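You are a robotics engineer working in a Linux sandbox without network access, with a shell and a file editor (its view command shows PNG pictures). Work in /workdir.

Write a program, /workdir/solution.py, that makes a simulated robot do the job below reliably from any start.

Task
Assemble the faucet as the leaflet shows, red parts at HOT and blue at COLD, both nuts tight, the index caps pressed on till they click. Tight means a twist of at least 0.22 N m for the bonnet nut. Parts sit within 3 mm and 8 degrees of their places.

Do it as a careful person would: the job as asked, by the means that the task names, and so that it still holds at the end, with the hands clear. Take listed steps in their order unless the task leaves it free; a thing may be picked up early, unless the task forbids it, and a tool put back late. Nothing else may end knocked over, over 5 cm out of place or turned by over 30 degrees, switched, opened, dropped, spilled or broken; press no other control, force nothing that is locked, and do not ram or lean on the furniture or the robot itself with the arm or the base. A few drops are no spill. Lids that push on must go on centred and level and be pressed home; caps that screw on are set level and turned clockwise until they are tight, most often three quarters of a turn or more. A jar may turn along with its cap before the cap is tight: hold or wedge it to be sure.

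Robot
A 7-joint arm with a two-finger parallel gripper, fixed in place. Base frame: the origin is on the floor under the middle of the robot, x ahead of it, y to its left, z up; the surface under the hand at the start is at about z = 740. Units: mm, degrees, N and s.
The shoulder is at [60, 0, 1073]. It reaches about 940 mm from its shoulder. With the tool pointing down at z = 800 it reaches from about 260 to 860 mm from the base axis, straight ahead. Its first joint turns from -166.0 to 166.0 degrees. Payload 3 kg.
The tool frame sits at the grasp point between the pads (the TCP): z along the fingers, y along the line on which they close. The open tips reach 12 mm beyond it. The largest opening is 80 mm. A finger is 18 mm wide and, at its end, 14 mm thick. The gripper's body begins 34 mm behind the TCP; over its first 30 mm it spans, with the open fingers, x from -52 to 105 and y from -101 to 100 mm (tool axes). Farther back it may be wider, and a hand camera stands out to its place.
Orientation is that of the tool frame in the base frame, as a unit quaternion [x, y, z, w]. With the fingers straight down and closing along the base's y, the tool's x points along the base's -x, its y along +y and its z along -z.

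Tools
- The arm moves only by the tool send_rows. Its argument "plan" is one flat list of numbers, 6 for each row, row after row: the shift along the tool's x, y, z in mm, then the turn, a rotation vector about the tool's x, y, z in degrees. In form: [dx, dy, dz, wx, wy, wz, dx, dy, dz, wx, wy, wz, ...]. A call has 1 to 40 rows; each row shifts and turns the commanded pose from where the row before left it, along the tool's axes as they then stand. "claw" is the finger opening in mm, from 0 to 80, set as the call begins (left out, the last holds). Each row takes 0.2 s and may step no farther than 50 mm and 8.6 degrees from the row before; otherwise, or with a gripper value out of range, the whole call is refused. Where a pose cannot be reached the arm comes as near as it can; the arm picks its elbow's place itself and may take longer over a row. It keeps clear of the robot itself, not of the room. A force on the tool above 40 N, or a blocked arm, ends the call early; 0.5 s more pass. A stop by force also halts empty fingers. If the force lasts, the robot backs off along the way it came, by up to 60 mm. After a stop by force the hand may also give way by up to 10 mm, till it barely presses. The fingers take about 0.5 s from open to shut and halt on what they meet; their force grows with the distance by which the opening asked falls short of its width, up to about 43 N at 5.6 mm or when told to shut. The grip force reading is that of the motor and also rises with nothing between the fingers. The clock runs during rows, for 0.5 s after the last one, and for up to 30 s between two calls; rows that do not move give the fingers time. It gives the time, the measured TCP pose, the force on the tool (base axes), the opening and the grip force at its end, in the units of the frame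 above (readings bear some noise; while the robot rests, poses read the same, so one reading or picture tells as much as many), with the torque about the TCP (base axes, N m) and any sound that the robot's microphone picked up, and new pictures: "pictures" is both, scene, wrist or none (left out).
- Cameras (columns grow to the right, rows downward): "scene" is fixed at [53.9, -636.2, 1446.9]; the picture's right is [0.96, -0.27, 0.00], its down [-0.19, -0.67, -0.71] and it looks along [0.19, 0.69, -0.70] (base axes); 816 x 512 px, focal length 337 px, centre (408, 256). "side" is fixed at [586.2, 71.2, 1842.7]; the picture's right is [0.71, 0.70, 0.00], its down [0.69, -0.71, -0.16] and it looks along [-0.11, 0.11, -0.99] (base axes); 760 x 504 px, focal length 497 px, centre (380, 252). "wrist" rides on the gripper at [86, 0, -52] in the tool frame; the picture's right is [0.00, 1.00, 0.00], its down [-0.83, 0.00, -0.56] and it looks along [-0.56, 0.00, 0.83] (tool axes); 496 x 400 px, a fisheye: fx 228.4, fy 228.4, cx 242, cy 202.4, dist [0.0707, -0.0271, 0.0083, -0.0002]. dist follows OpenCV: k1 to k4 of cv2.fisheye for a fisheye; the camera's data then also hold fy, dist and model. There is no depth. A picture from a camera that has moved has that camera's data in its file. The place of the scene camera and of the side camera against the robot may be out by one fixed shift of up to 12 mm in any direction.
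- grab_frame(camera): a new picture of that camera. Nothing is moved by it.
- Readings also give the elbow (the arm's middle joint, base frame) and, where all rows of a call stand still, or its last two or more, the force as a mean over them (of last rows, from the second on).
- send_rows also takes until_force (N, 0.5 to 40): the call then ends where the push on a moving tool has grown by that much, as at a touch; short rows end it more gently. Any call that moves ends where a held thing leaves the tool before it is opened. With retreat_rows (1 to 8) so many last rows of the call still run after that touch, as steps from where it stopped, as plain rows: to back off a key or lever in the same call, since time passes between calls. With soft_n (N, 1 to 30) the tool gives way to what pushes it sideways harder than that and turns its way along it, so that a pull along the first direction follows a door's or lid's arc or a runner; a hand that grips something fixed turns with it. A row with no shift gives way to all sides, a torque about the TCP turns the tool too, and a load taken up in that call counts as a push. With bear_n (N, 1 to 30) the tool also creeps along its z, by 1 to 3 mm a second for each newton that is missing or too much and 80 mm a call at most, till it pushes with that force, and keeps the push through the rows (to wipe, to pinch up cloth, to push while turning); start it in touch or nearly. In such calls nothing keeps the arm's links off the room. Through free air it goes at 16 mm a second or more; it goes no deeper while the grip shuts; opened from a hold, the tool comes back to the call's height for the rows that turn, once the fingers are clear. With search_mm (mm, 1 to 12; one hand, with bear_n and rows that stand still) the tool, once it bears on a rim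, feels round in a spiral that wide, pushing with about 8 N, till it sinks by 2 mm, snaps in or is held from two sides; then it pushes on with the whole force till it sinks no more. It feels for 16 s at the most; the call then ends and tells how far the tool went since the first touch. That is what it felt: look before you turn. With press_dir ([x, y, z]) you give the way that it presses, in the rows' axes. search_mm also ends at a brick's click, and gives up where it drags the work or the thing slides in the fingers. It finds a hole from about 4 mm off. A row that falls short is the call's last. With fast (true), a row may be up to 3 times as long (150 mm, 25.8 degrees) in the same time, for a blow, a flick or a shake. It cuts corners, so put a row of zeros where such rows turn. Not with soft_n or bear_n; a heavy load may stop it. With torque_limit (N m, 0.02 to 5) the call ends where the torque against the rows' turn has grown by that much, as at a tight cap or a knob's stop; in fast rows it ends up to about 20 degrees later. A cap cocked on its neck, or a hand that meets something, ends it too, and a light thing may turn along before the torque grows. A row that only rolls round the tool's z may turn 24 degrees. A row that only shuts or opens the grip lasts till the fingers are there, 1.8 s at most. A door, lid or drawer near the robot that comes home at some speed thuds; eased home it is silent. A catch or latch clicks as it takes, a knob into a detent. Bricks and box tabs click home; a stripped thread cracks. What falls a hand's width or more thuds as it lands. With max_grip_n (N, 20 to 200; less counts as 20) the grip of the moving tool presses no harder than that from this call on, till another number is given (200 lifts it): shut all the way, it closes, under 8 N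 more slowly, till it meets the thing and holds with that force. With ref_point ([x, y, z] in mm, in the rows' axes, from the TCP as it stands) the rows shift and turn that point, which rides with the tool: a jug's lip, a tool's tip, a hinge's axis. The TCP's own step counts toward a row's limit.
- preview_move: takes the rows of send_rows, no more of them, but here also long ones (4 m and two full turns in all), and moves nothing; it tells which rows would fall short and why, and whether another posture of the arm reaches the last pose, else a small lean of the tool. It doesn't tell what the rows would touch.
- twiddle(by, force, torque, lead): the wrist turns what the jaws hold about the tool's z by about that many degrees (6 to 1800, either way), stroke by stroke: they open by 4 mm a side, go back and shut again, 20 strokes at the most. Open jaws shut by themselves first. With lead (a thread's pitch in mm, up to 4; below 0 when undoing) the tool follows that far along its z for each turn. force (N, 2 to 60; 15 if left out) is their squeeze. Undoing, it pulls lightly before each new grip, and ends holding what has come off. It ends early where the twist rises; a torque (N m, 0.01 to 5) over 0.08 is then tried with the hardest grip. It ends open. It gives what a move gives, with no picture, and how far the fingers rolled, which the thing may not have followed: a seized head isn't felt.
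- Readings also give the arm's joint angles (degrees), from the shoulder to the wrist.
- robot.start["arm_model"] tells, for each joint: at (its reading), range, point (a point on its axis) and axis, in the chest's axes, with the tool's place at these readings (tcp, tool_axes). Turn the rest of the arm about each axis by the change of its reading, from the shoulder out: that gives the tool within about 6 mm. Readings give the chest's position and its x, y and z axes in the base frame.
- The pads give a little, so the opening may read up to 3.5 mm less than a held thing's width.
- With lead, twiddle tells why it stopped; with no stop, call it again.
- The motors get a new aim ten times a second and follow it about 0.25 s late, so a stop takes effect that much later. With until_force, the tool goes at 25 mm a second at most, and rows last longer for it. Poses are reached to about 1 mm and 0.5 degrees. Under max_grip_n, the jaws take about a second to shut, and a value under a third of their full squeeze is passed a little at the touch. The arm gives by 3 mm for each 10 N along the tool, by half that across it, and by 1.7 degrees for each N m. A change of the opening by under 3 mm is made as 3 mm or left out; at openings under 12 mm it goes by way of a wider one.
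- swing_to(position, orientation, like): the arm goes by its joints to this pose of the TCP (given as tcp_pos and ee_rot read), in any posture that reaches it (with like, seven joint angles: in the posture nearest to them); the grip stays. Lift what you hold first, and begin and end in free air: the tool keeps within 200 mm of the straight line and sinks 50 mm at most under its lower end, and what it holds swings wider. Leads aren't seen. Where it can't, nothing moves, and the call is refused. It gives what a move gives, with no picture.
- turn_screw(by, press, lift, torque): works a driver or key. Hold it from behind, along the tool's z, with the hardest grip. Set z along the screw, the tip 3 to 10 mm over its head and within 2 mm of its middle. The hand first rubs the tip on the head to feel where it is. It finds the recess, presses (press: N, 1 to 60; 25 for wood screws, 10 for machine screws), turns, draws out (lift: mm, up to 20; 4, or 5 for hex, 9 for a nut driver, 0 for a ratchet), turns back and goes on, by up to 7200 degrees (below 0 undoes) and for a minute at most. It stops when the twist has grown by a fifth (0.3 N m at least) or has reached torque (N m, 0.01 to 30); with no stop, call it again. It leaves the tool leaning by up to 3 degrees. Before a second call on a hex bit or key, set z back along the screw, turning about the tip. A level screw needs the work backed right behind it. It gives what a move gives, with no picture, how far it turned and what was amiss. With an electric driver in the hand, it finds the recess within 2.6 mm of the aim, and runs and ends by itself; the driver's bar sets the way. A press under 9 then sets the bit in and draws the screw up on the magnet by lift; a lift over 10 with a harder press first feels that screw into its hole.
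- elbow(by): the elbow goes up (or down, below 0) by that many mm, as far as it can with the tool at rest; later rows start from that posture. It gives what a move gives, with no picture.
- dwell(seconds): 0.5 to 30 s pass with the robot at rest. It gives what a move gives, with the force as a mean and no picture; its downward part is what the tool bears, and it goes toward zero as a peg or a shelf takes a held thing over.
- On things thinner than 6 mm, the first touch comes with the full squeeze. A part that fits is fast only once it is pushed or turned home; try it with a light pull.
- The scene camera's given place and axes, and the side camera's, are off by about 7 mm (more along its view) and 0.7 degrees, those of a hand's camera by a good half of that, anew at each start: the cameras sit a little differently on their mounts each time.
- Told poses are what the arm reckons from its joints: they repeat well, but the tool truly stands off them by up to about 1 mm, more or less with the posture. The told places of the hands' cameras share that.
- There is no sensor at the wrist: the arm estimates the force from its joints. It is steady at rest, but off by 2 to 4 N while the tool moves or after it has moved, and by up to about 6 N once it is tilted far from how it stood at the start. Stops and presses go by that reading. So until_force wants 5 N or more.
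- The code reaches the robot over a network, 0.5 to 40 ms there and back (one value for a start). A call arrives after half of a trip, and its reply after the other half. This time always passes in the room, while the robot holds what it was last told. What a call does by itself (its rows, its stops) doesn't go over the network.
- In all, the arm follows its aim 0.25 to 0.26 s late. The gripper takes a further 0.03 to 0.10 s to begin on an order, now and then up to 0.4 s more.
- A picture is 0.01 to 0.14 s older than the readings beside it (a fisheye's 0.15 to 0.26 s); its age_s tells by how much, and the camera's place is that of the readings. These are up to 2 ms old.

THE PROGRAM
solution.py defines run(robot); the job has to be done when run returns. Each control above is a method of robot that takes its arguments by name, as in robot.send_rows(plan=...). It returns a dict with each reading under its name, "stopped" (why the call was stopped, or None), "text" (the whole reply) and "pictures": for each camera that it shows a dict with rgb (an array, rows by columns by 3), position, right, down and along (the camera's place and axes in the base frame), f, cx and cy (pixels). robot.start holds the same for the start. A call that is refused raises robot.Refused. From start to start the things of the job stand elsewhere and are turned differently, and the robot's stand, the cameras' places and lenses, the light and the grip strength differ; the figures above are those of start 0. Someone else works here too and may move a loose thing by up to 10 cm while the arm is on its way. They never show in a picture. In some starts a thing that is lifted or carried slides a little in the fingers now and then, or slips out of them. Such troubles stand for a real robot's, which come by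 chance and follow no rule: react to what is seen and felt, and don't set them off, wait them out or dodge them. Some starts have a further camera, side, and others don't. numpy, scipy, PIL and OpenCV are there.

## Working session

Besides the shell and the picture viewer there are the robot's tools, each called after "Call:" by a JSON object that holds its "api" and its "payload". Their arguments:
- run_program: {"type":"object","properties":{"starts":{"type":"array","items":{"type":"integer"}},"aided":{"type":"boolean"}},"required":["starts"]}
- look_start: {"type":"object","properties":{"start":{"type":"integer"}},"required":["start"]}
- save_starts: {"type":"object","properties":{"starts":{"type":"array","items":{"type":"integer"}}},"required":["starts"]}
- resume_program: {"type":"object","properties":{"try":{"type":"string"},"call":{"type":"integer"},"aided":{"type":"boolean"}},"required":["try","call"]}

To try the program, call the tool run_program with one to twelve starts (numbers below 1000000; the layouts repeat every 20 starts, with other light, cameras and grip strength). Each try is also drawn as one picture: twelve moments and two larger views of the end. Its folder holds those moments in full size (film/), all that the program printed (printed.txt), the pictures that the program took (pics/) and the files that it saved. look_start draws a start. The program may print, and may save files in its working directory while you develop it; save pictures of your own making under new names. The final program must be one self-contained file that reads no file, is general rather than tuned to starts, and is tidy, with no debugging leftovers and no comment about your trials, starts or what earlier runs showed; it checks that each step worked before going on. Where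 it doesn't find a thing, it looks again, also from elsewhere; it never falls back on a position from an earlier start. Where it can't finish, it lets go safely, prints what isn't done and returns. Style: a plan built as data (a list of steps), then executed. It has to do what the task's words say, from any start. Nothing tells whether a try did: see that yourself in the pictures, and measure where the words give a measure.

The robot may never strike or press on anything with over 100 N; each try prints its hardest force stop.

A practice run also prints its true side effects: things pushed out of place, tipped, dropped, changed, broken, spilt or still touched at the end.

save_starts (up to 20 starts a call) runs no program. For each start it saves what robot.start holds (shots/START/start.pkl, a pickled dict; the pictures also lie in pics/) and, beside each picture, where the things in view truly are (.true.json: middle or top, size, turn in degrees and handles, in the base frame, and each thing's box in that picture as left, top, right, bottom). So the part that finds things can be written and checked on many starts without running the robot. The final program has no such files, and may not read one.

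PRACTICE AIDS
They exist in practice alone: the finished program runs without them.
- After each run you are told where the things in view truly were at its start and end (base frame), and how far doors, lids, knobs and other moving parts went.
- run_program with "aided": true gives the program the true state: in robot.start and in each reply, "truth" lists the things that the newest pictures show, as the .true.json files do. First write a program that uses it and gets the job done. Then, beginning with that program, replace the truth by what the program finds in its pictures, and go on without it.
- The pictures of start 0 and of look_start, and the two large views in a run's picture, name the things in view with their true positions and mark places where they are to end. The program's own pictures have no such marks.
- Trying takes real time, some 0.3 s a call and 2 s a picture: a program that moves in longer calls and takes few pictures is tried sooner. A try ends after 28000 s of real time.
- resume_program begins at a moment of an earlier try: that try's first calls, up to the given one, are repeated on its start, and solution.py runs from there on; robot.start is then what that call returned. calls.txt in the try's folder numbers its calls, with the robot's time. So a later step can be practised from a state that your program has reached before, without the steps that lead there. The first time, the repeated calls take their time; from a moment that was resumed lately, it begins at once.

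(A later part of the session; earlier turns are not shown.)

Call:
{"api": "run_program", "payload": {"starts": [260,261,262,263,264,265,266,267,268,269,270,271]}}

```text
start 260: the program ran to its end; ended at 616 s after 372 calls; force stops 0; side effects: none; picture: runs/048_start260/film.png
truly, at the start (base frame, mm): red valve cartridge middle [692.0, 267.0, 772.0], turned -142.0 degrees; chrome collar middle [480.0, 618.0, 753.0], turned -80.0 degrees; acrylic knob middle [661.0, -74.0, 757.0], turned -87.0 degrees; blue valve cartridge middle [466.0, 174.0, 772.0], turned -56.0 degrees; chrome collar middle [460.0, 418.0, 753.0], turned 21.0 degrees; acrylic knob middle [579.0, -104.0, 757.0], turned 176.0 degrees; lift rod middle [490.0, -150.0, 790.0], turned -113.0 degrees; bonnet nut middle [690.0, 557.0, 750.0], turned -34.0 degrees; red index cap middle [516.0, 32.0, 747.0], turned 158.0 degrees; bonnet nut middle [592.0, 425.0, 750.0], turned -142.0 degrees; blue index cap middle [463.0, 51.0, 747.0], turned 157.0 degrees
truly, at the end (base frame, mm): red valve cartridge middle [590.0, 241.0, 819.0], turned -138.0 degrees; chrome collar middle [590.0, 140.0, 800.0], turned -125.0 degrees; acrylic knob middle [590.0, 241.0, 832.0], turned -53.0 degrees; blue valve cartridge middle [590.0, 140.0, 819.0], turned -16.0 degrees; chrome collar middle [589.0, 240.0, 800.0], turned 0.0 degrees; acrylic knob middle [590.0, 140.0, 832.0], turned -154.0 degrees; lift rod middle [611.0, 191.0, 810.0], turned -82.0 degrees; bonnet nut middle [590.0, 139.0, 805.0], turned -61.0 degrees; red index cap middle [590.0, 241.0, 852.0], turned 178.0 degrees; bonnet nut middle [590.0, 241.0, 805.0], turned -101.0 degrees; blue index cap middle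 [590.0, 140.0, 853.0], turned 167.0 degrees; leaflet middle [857.0, 108.0, 873.0], turned -86.0 degrees
fit the red cartridge at HOT: the red cartridge slipped out of the fingers
fit the bonnet nut at HOT: the bonnet nut slipped out of the fingers

start 261: the program ran to its end; ended at 558 s after 342 calls; force stops 0; side effects: none; picture: runs/048_start261/film.png
truly, at the start (base frame, mm): red valve cartridge middle [662.0, 214.0, 772.0], turned 154.0 degrees; chrome collar middle [675.0, 131.0, 753.0], turned -161.0 degrees; acrylic knob middle [586.0, -391.0, 757.0], turned -171.0 degrees; blue valve cartridge middle [657.0, 254.0, 772.0], turned 70.0 degrees; chrome collar middle [463.0, 288.0, 753.0], turned 22.0 degrees; acrylic knob middle [649.0, -554.0, 757.0], turned -87.0 degrees; lift rod middle [487.0, -437.0, 790.0], turned -117.0 degrees; bonnet nut middle [567.0, 201.0, 750.0], turned -161.0 degrees; red index cap middle [463.0, -243.0, 747.0], turned -110.0 degrees; bonnet nut middle [406.0, 55.0, 750.0], turned 32.0 degrees; blue index cap middle [383.0, -375.0, 747.0], turned 45.0 degrees; rod block middle [485.0, -436.0, 755.0], turned -117.0 degrees
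truly, at the end (base frame, mm): red valve cartridge middle [590.0, -59.0, 819.0], turned 123.0 degrees; chrome collar middle [591.0, -59.0, 800.0], turned 179.0 degrees; acrylic knob middle [591.0, -59.0, 832.0], turned -151.0 degrees; blue valve cartridge middle [590.0, -161.0, 819.0], turned 30.0 degrees; chrome collar middle [590.0, -160.0, 800.0], turned -28.0 degrees; acrylic knob middle [591.0, -161.0, 832.0], turned -67.0 degrees; lift rod middle [608.0, -108.0, 810.0], turned -36.0 degrees; bonnet nut middle [590.0, -161.0, 805.0], turned 141.0 degrees; red index cap middle [590.0, -59.0, 852.0], turned -79.0 degrees; bonnet nut middle [590.0, -59.0, 805.0], turned 3.0 degrees; blue index cap middle [591.0, -161.0, 853.0], turned 75.0 degrees; leaflet middle [771.0, -192.0, 873.0], turned -102.0 degrees
fit the bonnet nut at COLD: the bonnet nut is no longer where it was

start 262: the program ran to its end; ended at 584 s after 347 calls; force stops 0; side effects: none; picture: runs/048_start262/film.png
truly, at the start (base frame, mm): red valve cartridge middle [162.0, 696.0, 772.0], turned 138.0 degrees; chrome collar middle [254.0, 515.0, 753.0], turned -17.0 degrees; acrylic knob middle [478.0, 547.0, 757.0], turned -10.0 degrees; blue valve cartridge middle [1.0, 624.0, 772.0], turned 133.0 degrees; chrome collar middle [266.0, 339.0, 753.0], turned 169.0 degrees; acrylic knob middle [550.0, 429.0, 757.0], turned 85.0 degrees; lift rod middle [520.0, 127.0, 790.0], turned -29.0 degrees; bonnet nut middle [300.0, 787.0, 750.0], turned -69.0 degrees; red index cap middle [493.0, 329.0, 747.0], turned 57.0 degrees; bonnet nut middle [413.0, 638.0, 750.0], turned 112.0 degrees; blue index cap middle [307.0, 392.0, 747.0], turned -85.0 degrees
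truly, at the end (base frame, mm): red valve cartridge middle [353.0, 553.0, 819.0], turned 117.0 degrees; chrome collar middle [353.0, 553.0, 800.0], turned 93.0 degrees; acrylic knob middle [353.0, 553.0, 832.0], turned -100.0 degrees; blue valve cartridge middle [425.0, 480.0, 819.0], turned 93.0 degrees; chrome collar middle [425.0, 479.0, 800.0], turned 169.0 degrees; acrylic knob middle [425.0, 480.0, 832.0], turned 95.0 degrees; lift rod middle [403.0, 529.0, 810.0], turned 41.0 degrees; bonnet nut middle [425.0, 480.0, 805.0], turned -110.0 degrees; red index cap middle [353.0, 553.0, 852.0], turned 77.0 degrees; bonnet nut middle [353.0, 552.0, 805.0], turned -169.0 degrees; blue index cap middle [425.0, 480.0, 852.0], turned -155.0 degrees; leaflet middle [617.0, 661.0, 873.0], turned -41.0 degrees

start 263: the program ran to its end; ended at 679 s after 395 calls; force stops 0; side effects: none; picture: runs/048_start263/film.png
truly, at the start (base frame, mm): red valve cartridge middle [720.0, 337.0, 772.0], turned 168.0 degrees; chrome collar middle [532.0, 441.0, 753.0], turned -144.0 degrees; acrylic knob middle [567.0, 45.0, 757.0], turned 9.0 degrees; blue valve cartridge middle [587.0, 318.0, 772.0], turned 22.0 degrees; chrome collar middle [660.0, 247.0, 753.0], turned 159.0 degrees; acrylic knob middle [550.0, -264.0, 757.0], turned -22.0 degrees; lift rod middle [626.0, -132.0, 790.0], turned -81.0 degrees; bonnet nut middle [746.0, 452.0, 750.0], turned 30.0 degrees; red index cap middle [557.0, -176.0, 747.0], turned -73.0 degrees; bonnet nut middle [902.0, 251.0, 750.0], turned -91.0 degrees; blue index cap middle [744.0, -143.0, 747.0], turned 80.0 degrees
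truly, at the end (base frame, mm): red valve cartridge middle [690.0, 141.0, 819.0], turned 148.0 degrees; chrome collar middle [689.0, 39.0, 800.0], turned 116.0 degrees; acrylic knob middle [690.0, 141.0, 832.0], turned 78.0 degrees; blue valve cartridge middle [690.0, 39.0, 819.0], turned -8.0 degrees; chrome collar middle [689.0, 141.0, 800.0], turned 147.0 degrees; acrylic knob middle [690.0, 39.0, 832.0], turned 18.0 degrees; lift rod middle [709.0, 90.0, 810.0], turned -60.0 degrees; bonnet nut middle [690.0, 39.0, 805.0], turned -5.0 degrees; red index cap middle [690.0, 141.0, 852.0], turned -43.0 degrees; bonnet nut middle [690.0, 141.0, 805.0], turned 172.0 degrees; blue index cap middle [690.0, 39.0, 852.0], turned 120.0 degrees; rod block middle [625.0, -131.0, 755.0], turned -81.0 degrees; leaflet middle [903.0, -9.0, 873.0], turned -93.0 degrees
fit the collar at COLD: the collar slipped out of the fingers

start 264: the program ran to its end; ended at 538 s after 327 calls; force stops 0; side effects: none; picture: runs/048_start264/film.png
truly, at the start (base frame, mm): red valve cartridge middle [640.0, 279.0, 772.0], turned 28.0 degrees; chrome collar middle [681.0, 209.0, 753.0], turned -132.0 degrees; acrylic knob middle [591.0, 21.0, 757.0], turned 59.0 degrees; blue valve cartridge middle [894.0, 308.0, 772.0], turned 81.0 degrees; chrome collar middle [571.0, 138.0, 753.0], turned 115.0 degrees; acrylic knob middle [674.0, -179.0, 757.0], turned -24.0 degrees; lift rod middle [739.0, -352.0, 790.0], turned -115.0 degrees; bonnet nut middle [678.0, 356.0, 750.0], turned -40.0 degrees; red index cap middle [590.0, -146.0, 747.0], turned -50.0 degrees; bonnet nut middle [769.0, 289.0, 750.0], turned 9.0 degrees; blue index cap middle [625.0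, -58.0, 747.0], turned 98.0 degrees
truly, at the end (base frame, mm): red valve cartridge middle [740.0, 91.0, 819.0], turned 8.0 degrees; chrome collar middle [740.0, 92.0, 800.0], turned -142.0 degrees; acrylic knob middle [741.0, 91.0, 832.0], turned -12.0 degrees; blue valve cartridge middle [740.0, -11.0, 819.0], turned -20.0 degrees; chrome collar middle [741.0, -11.0, 800.0], turned 104.0 degrees; acrylic knob middle [741.0, -11.0, 832.0], turned -14.0 degrees; lift rod middle [759.0, 40.0, 810.0], turned -54.0 degrees; bonnet nut middle [740.0, -11.0, 805.0], turned -94.0 degrees; red index cap middle [740.0, 91.0, 852.0], turned -30.0 degrees; bonnet nut middle [740.0, 91.0, 805.0], turned -18.0 degrees; blue index cap middle [740.0, -11.0, 852.0], turned 107.0 degrees

start 265: the program ran to its end; ended at 494 s after 309 calls; force stops 0; side effects: none; picture: runs/048_start265/film.png
truly, at the start (base frame, mm): red valve cartridge middle [119.0, 687.0, 772.0], turned 78.0 degrees; chrome collar middle [-75.0, 642.0, 753.0], turned 14.0 degrees; acrylic knob middle [477.0, 312.0, 757.0], turned 55.0 degrees; blue valve cartridge middle [243.0, 421.0, 772.0], turned -146.0 degrees; chrome collar middle [347.0, 341.0, 753.0], turned -2.0 degrees; acrylic knob middle [627.0, 367.0, 757.0], turned 178.0 degrees; lift rod middle [531.0, 120.0, 790.0], turned -28.0 degrees; bonnet nut middle [99.0, 593.0, 750.0], turned 120.0 degrees; red index cap middle [521.0, 243.0, 747.0], turned -53.0 degrees; bonnet nut middle [234.0, 665.0, 750.0], turned 106.0 degrees; blue index cap middle [325.0, 240.0, 747.0], turned -117.0 degrees; leaflet middle [467.0, 698.0, 873.0], turned -47.0 degrees
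truly, at the end (base frame, mm): red valve cartridge middle [318.0, 517.0, 819.0], turned 59.0 degrees; chrome collar middle [389.0, 445.0, 800.0], turned -35.0 degrees; acrylic knob middle [318.0, 518.0, 832.0], turned 95.0 degrees; chrome collar middle [318.0, 517.0, 800.0], turned 39.0 degrees; acrylic knob middle [390.0, 445.0, 832.0], turned -162.0 degrees; lift rod middle [366.0, 496.0, 810.0], turned 32.0 degrees; bonnet nut middle [390.0, 445.0, 805.0], turned 71.0 degrees; red index cap middle [318.0, 517.0, 853.0], turned -22.0 degrees; bonnet nut middle [317.0, 517.0, 805.0], turned 77.0 degrees; blue index cap middle [390.0, 445.0, 852.0], turned -107.0 degrees; leaflet middle [467.0, 698.0, 873.0], turned -47.0 degrees

start 266: the program ran to its end; ended at 765 s after 446 calls; force stops 0; side effects: none; picture: runs/048_start266/film.png
truly, at the start (base frame, mm): red valve cartridge middle [207.0, 546.0, 772.0], turned 147.0 degrees; chrome collar middle [176.0, 667.0, 753.0], turned -122.0 degrees; acrylic knob middle [488.0, 244.0, 757.0], turned -23.0 degrees; blue valve cartridge middle [-23.0, 810.0, 772.0], turned -157.0 degrees; chrome collar middle [301.0, 414.0, 753.0], turned 75.0 degrees; acrylic knob middle [238.0, 491.0, 757.0], turned -171.0 degrees; lift rod middle [510.0, 339.0, 790.0], turned -75.0 degrees; bonnet nut middle [139.0, 812.0, 750.0], turned -153.0 degrees; red index cap middle [446.0, 286.0, 747.0], turned -53.0 degrees; bonnet nut middle [218.0, 800.0, 750.0], turned 128.0 degrees; blue index cap middle [443.0, 413.0, 747.0], turned -129.0 degrees; rod block middle [508.0, 339.0, 755.0], turned -75.0 degrees
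truly, at the end (base frame, mm): red valve cartridge middle [317.0, 658.0, 819.0], turned 137.0 degrees; chrome collar middle [317.0, 659.0, 800.0], turned -131.0 degrees; acrylic knob middle [390.0, 586.0, 832.0], turned 17.0 degrees; blue valve cartridge middle [390.0, 586.0, 819.0], turned 174.0 degrees; chrome collar middle [389.0, 586.0, 800.0], turned 74.0 degrees; acrylic knob middle [318.0, 658.0, 832.0], turned 140.0 degrees; lift rod middle [368.0, 635.0, 811.0], turned -63.0 degrees; bonnet nut middle [390.0, 586.0, 805.0], turned -26.0 degrees; red index cap middle [317.0, 658.0, 852.0], turned -1.0 degrees; bonnet nut middle [317.0, 658.0, 805.0], turned 58.0 degrees; blue index cap middle [390.0, 586.0, 852.0], turned -109.0 degrees; rod block middle [509.0, 339.0, 755.0], turned -75.0 degrees; leaflet middle [493.0, 766.0, 873.0], turned -47.0 degrees
fit the bonnet nut at COLD: the bonnet nut slipped out of the fingers
fit the bonnet nut at COLD: the bonnet nut slipped out of the fingers
fit the bonnet nut at COLD: the bonnet nut slipped out of the fingers
fit the bonnet nut at COLD: the bonnet nut slipped out of the fingers

start 267: the program ran to its end; ended at 613 s after 371 calls; force stops 0; side effects: none; picture: runs/048_start267/film.png
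truly, at the start (base frame, mm): red valve cartridge middle [542.0, 660.0, 772.0], turned -96.0 degrees; chrome collar middle [297.0, 434.0, 753.0], turned -173.0 degrees; acrylic knob middle [512.0, 175.0, 757.0], turned -11.0 degrees; blue valve cartridge middle [403.0, 333.0, 772.0], turned -17.0 degrees; chrome collar middle [427.0, 413.0, 753.0], turned 166.0 degrees; acrylic knob middle [664.0, 204.0, 757.0], turned -163.0 degrees; lift rod middle [714.0, -28.0, 790.0], turned -28.0 degrees; bonnet nut middle [420.0, 506.0, 750.0], turned -147.0 degrees; red index cap middle [695.0, 96.0, 747.0], turned 97.0 degrees; bonnet nut middle [520.0, 576.0, 750.0], turned -143.0 degrees; blue index cap middle [604.0, 104.0, 747.0], turned -4.0 degrees; rod block middle [713.0, -29.0, 755.0], turned -28.0 degrees
truly, at the end (base frame, mm): red valve cartridge middle [530.0, 375.0, 819.0], turned -157.0 degrees; chrome collar middle [602.0, 302.0, 800.0], turned 158.0 degrees; acrylic knob middle [602.0, 304.0, 832.0], turned 3.0 degrees; blue valve cartridge middle [602.0, 304.0, 819.0], turned -28.0 degrees; chrome collar middle [530.0, 376.0, 800.0], turned 161.0 degrees; acrylic knob middle [530.0, 376.0, 832.0], turned -153.0 degrees; lift rod middle [579.0, 352.0, 810.0], turned 22.0 degrees; bonnet nut middle [530.0, 375.0, 805.0], turned -175.0 degrees; red index cap middle [530.0, 375.0, 853.0], turned 128.0 degrees; bonnet nut middle [602.0, 303.0, 805.0], turned -83.0 degrees; blue index cap middle [602.0, 304.0, 852.0], turned -1.0 degrees; leaflet middle [775.0, 411.0, 873.0], turned -39.0 degrees
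fit the knob at COLD: the knob slipped out of the fingers
fit the blue cap at COLD: the blue cap slipped out of the fingers

start 268: the program ran to its end; ended at 508 s after 315 calls; force stops 0; side effects: none; picture: runs/048_start268/film.png
truly, at the start (base frame, mm): red valve cartridge middle [52.0, 628.0, 772.0], turned 115.0 degrees; chrome collar middle [116.0, 465.0, 753.0], turned -132.0 degrees; acrylic knob middle [520.0, 401.0, 757.0], turned 52.0 degrees; blue valve cartridge middle [236.0, 656.0, 772.0], turned 151.0 degrees; chrome collar middle [196.0, 428.0, 753.0], turned 132.0 degrees; acrylic knob middle [561.0, 185.0, 757.0], turned -136.0 degrees; lift rod middle [469.0, 268.0, 790.0], turned -13.0 degrees; bonnet nut middle [155.0, 636.0, 750.0], turned 4.0 degrees; red index cap middle [425.0, 139.0, 747.0], turned 18.0 degrees; bonnet nut middle [171.0, 555.0, 750.0], turned 28.0 degrees; blue index cap middle [348.0, 296.0, 747.0], turned 1.0 degrees; rod block middle [468.0, 267.0, 755.0], turned -13.0 degrees
truly, at the end (base frame, mm): red valve cartridge middle [317.0, 517.0, 819.0], turned 84.0 degrees; chrome collar middle [389.0, 445.0, 800.0], turned -162.0 degrees; acrylic knob middle [317.0, 517.0, 832.0], turned 71.0 degrees; blue valve cartridge middle [390.0, 444.0, 819.0], turned 131.0 degrees; chrome collar middle [317.0, 517.0, 800.0], turned 121.0 degrees; acrylic knob middle [389.0, 445.0, 832.0], turned -106.0 degrees; lift rod middle [367.0, 494.0, 810.0], turned -2.0 degrees; bonnet nut middle [390.0, 445.0, 805.0], turned -45.0 degrees; red index cap middle [317.0, 517.0, 852.0], turned 57.0 degrees; bonnet nut middle [317.0, 517.0, 805.0], turned -10.0 degrees; blue index cap middle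 [390.0, 444.0, 852.0], turned 14.0 degrees; leaflet middle [516.0, 694.0, 873.0], turned -41.0 degrees; rod block middle [468.0, 267.0, 755.0], turned -13.0 degrees

start 269: the program ran to its end; ended at 497 s after 307 calls; force stops 0; side effects: none; picture: runs/048_start269/film.png
truly, at the start (base frame, mm): red valve cartridge middle [321.0, 637.0, 772.0], turned -74.0 degrees; chrome collar middle [116.0, 572.0, 753.0], turned 128.0 degrees; acrylic knob middle [323.0, 286.0, 757.0], turned 24.0 degrees; blue valve cartridge middle [250.0, 659.0, 772.0], turned -99.0 degrees; chrome collar middle [146.0, 434.0, 753.0], turned -170.0 degrees; acrylic knob middle [494.0, 415.0, 757.0], turned -80.0 degrees; lift rod middle [627.0, 238.0, 790.0], turned -58.0 degrees; bonnet nut middle [203.0, 752.0, 750.0], turned -23.0 degrees; red index cap middle [507.0, 142.0, 747.0], turned -49.0 degrees; bonnet nut middle [196.0, 629.0, 750.0], turned 127.0 degrees; blue index cap middle [474.0, 324.0, 747.0], turned -7.0 degrees
truly, at the end (base frame, mm): red valve cartridge middle [317.0, 517.0, 819.0], turned -75.0 degrees; chrome collar middle [390.0, 444.0, 800.0], turned 98.0 degrees; acrylic knob middle [389.0, 445.0, 832.0], turned 24.0 degrees; blue valve cartridge middle [389.0, 445.0, 819.0], turned -119.0 degrees; chrome collar middle [319.0, 517.0, 800.0], turned -180.0 degrees; acrylic knob middle [318.0, 517.0, 832.0], turned -100.0 degrees; lift rod middle [369.0, 495.0, 810.0], turned -38.0 degrees; bonnet nut middle [390.0, 445.0, 805.0], turned -66.0 degrees; red index cap middle [317.0, 517.0, 853.0], turned 0.0 degrees; bonnet nut middle [317.0, 517.0, 805.0], turned 99.0 degrees; blue index cap middle [389.0, 445.0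, 853.0], turned 3.0 degrees; leaflet middle [530.0, 682.0, 873.0], turned -39.0 degrees

start 270: the program ran to its end; ended at 526 s after 332 calls; force stops 0; side effects: none; picture: runs/048_start270/film.png
truly, at the start (base frame, mm): red valve cartridge middle [473.0, 426.0, 772.0], turned 69.0 degrees; chrome collar middle [660.0, 302.0, 753.0], turned 103.0 degrees; acrylic knob middle [426.0, 70.0, 757.0], turned -28.0 degrees; blue valve cartridge middle [691.0, 159.0, 772.0], turned -9.0 degrees; chrome collar middle [443.0, 520.0, 753.0], turned 97.0 degrees; acrylic knob middle [662.0, -11.0, 757.0], turned -78.0 degrees; lift rod middle [617.0, -199.0, 790.0], turned -55.0 degrees; bonnet nut middle [688.0, 485.0, 750.0], turned 23.0 degrees; red index cap middle [487.0, -61.0, 747.0], turned -23.0 degrees; bonnet nut middle [632.0, 412.0, 750.0], turned -54.0 degrees; blue index cap middle [555.0, -59.0, 747.0], turned 163.0 degrees; rod block middle [615.0, -199.0, 755.0], turned -55.0 degrees
truly, at the end (base frame, mm): red valve cartridge middle [591.0, 191.0, 819.0], turned 39.0 degrees; chrome collar middle [591.0, 190.0, 800.0], turned 94.0 degrees; acrylic knob middle [591.0, 90.0, 832.0], turned -18.0 degrees; blue valve cartridge middle [590.0, 89.0, 819.0], turned 21.0 degrees; chrome collar middle [591.0, 90.0, 800.0], turned 47.0 degrees; acrylic knob middle [591.0, 191.0, 832.0], turned -88.0 degrees; lift rod middle [610.0, 142.0, 810.0], turned -25.0 degrees; bonnet nut middle [590.0, 89.0, 805.0], turned -54.0 degrees; red index cap middle [591.0, 191.0, 853.0], turned 7.0 degrees; bonnet nut middle [590.0, 191.0, 805.0], turned -85.0 degrees; blue index cap middle [591.0, 89.0, 853.0], turned 173.0 degrees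; leaflet middle [852.0, 86.0, 873.0], turned -81.0 degrees

start 271: the program ran to its end; ended at 589 s after 349 calls; force stops 0; side effects: none; picture: runs/048_start271/film.png
truly, at the start (base frame, mm): red valve cartridge middle [436.0, 464.0, 772.0], turned 119.0 degrees; chrome collar middle [488.0, 209.0, 753.0], turned -137.0 degrees; acrylic knob middle [654.0, -89.0, 757.0], turned -19.0 degrees; blue valve cartridge middle [586.0, 398.0, 772.0], turned 177.0 degrees; chrome collar middle [515.0, 45.0, 753.0], turned -72.0 degrees; acrylic knob middle [726.0, 86.0, 757.0], turned -2.0 degrees; lift rod middle [518.0, -304.0, 790.0], turned -80.0 degrees; bonnet nut middle [713.0, 291.0, 750.0], turned 164.0 degrees; red index cap middle [455.0, -131.0, 747.0], turned 81.0 degrees; bonnet nut middle [623.0, 303.0, 750.0], turned 62.0 degrees; blue index cap middle [500.0, -59.0, 747.0], turned -128.0 degrees; rod block middle [516.0, -304.0, 755.0], turned -80.0 degrees
truly, at the end (base frame, mm): red valve cartridge middle [640.0, 142.0, 819.0], turned 79.0 degrees; chrome collar middle [641.0, 142.0, 800.0], turned -148.0 degrees; acrylic knob middle [640.0, 39.0, 832.0], turned 0.0 degrees; blue valve cartridge middle [640.0, 39.0, 819.0], turned 146.0 degrees; chrome collar middle [641.0, 39.0, 800.0], turned -92.0 degrees; acrylic knob middle [640.0, 142.0, 832.0], turned -92.0 degrees; lift rod middle [658.0, 90.0, 810.0], turned -10.0 degrees; bonnet nut middle [640.0, 39.0, 805.0], turned 124.0 degrees; red index cap middle [640.0, 142.0, 852.0], turned 111.0 degrees; bonnet nut middle [640.0, 141.0, 805.0], turned 30.0 degrees; blue index cap middle [640.0, 40.0, 853.0], turned -120.0 degrees; leaflet middle [920.0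, 76.0, 873.0], turned -81.0 degrees
fit the collar at HOT: the collar is no longer where it was
```

```bash
cd /workdir; ls runs/048_start265 runs/048_start265/film; head -c 900 runs/048_start265/calls.txt; echo; sed -n 88,96p runs/048_start265/calls.txt | cut -c1-250; cat runs/048_start265/printed.txt | head; ls runs/048_start265/pics | wc -l; ls runs/048_start265/pics | tail -4
```

```text
runs/048_start265:
calls.txt
film
film.png
pics
printed.txt
solution.py

runs/048_start265/film:
00_0s.png
01_24s.png
02_52s.png
03_72s.png
04_97s.png
05_133s.png
06_170s.png
07_220s.png
08_277s.png
09_332s.png
10_411s.png
11_494s.png
1 0.8 s send_rows
2 2.6 s send_rows
3 3.3 s send_rows
4 5.3 s send_rows
5 6.0 s send_rows
6 9.4 s send_rows
7 10.1 s send_rows
8 12.0 s send_rows
9 12.8 s send_rows
10 14.4 s send_rows
11 15.1 s send_rows
12 16.7 s send_rows
13 17.4 s send_rows
14 21.6 s send_rows
15 22.3 s send_rows
16 24.3 s send_rows
17 25.0 s send_rows
18 33.0 s send_rows
19 34.4 s send_rows
20 36.6 s send_rows
21 37.3 s send_rows
22 40.3 s send_rows
23 41.6 s send_rows
24 42.7 s send_rows
25 43.4 s send_rows
26 45.7 s send_rows
27 46.4 s send_rows
28 47.2 s send_rows
29 50.3 s send_rows
30 52.0 s send_rows
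31 53.1 s send_rows
32 53.9 s send_rows
33 55.4 s send_rows
34 56.1 s send_rows
35 58.2 s send_rows
36 58.9 s send_rows
37 61.9 s send_rows
38 63.2 s send_rows
39 64.3 s send_rows
40 65.0 s send_rows
41 67.5 s send_rows
42 68.2 s send_rows
43 69.0 s send_rows
44 72.3 s send_rows
45 73.6 s send_rows
46 74.7 s send_
88 159.9 s send_rows
89 160.6 s send_rows
90 161.3 s send_rows
91 162.6 s send_rows
92 163.4 s send_rows
93 164.1 s send_rows
94 164.8 s send_rows
95 165.5 s send_rows
96 166.2 s send_rows
138
347_wrist.json
347_wrist.png
349_wrist.json
349_wrist.png
```

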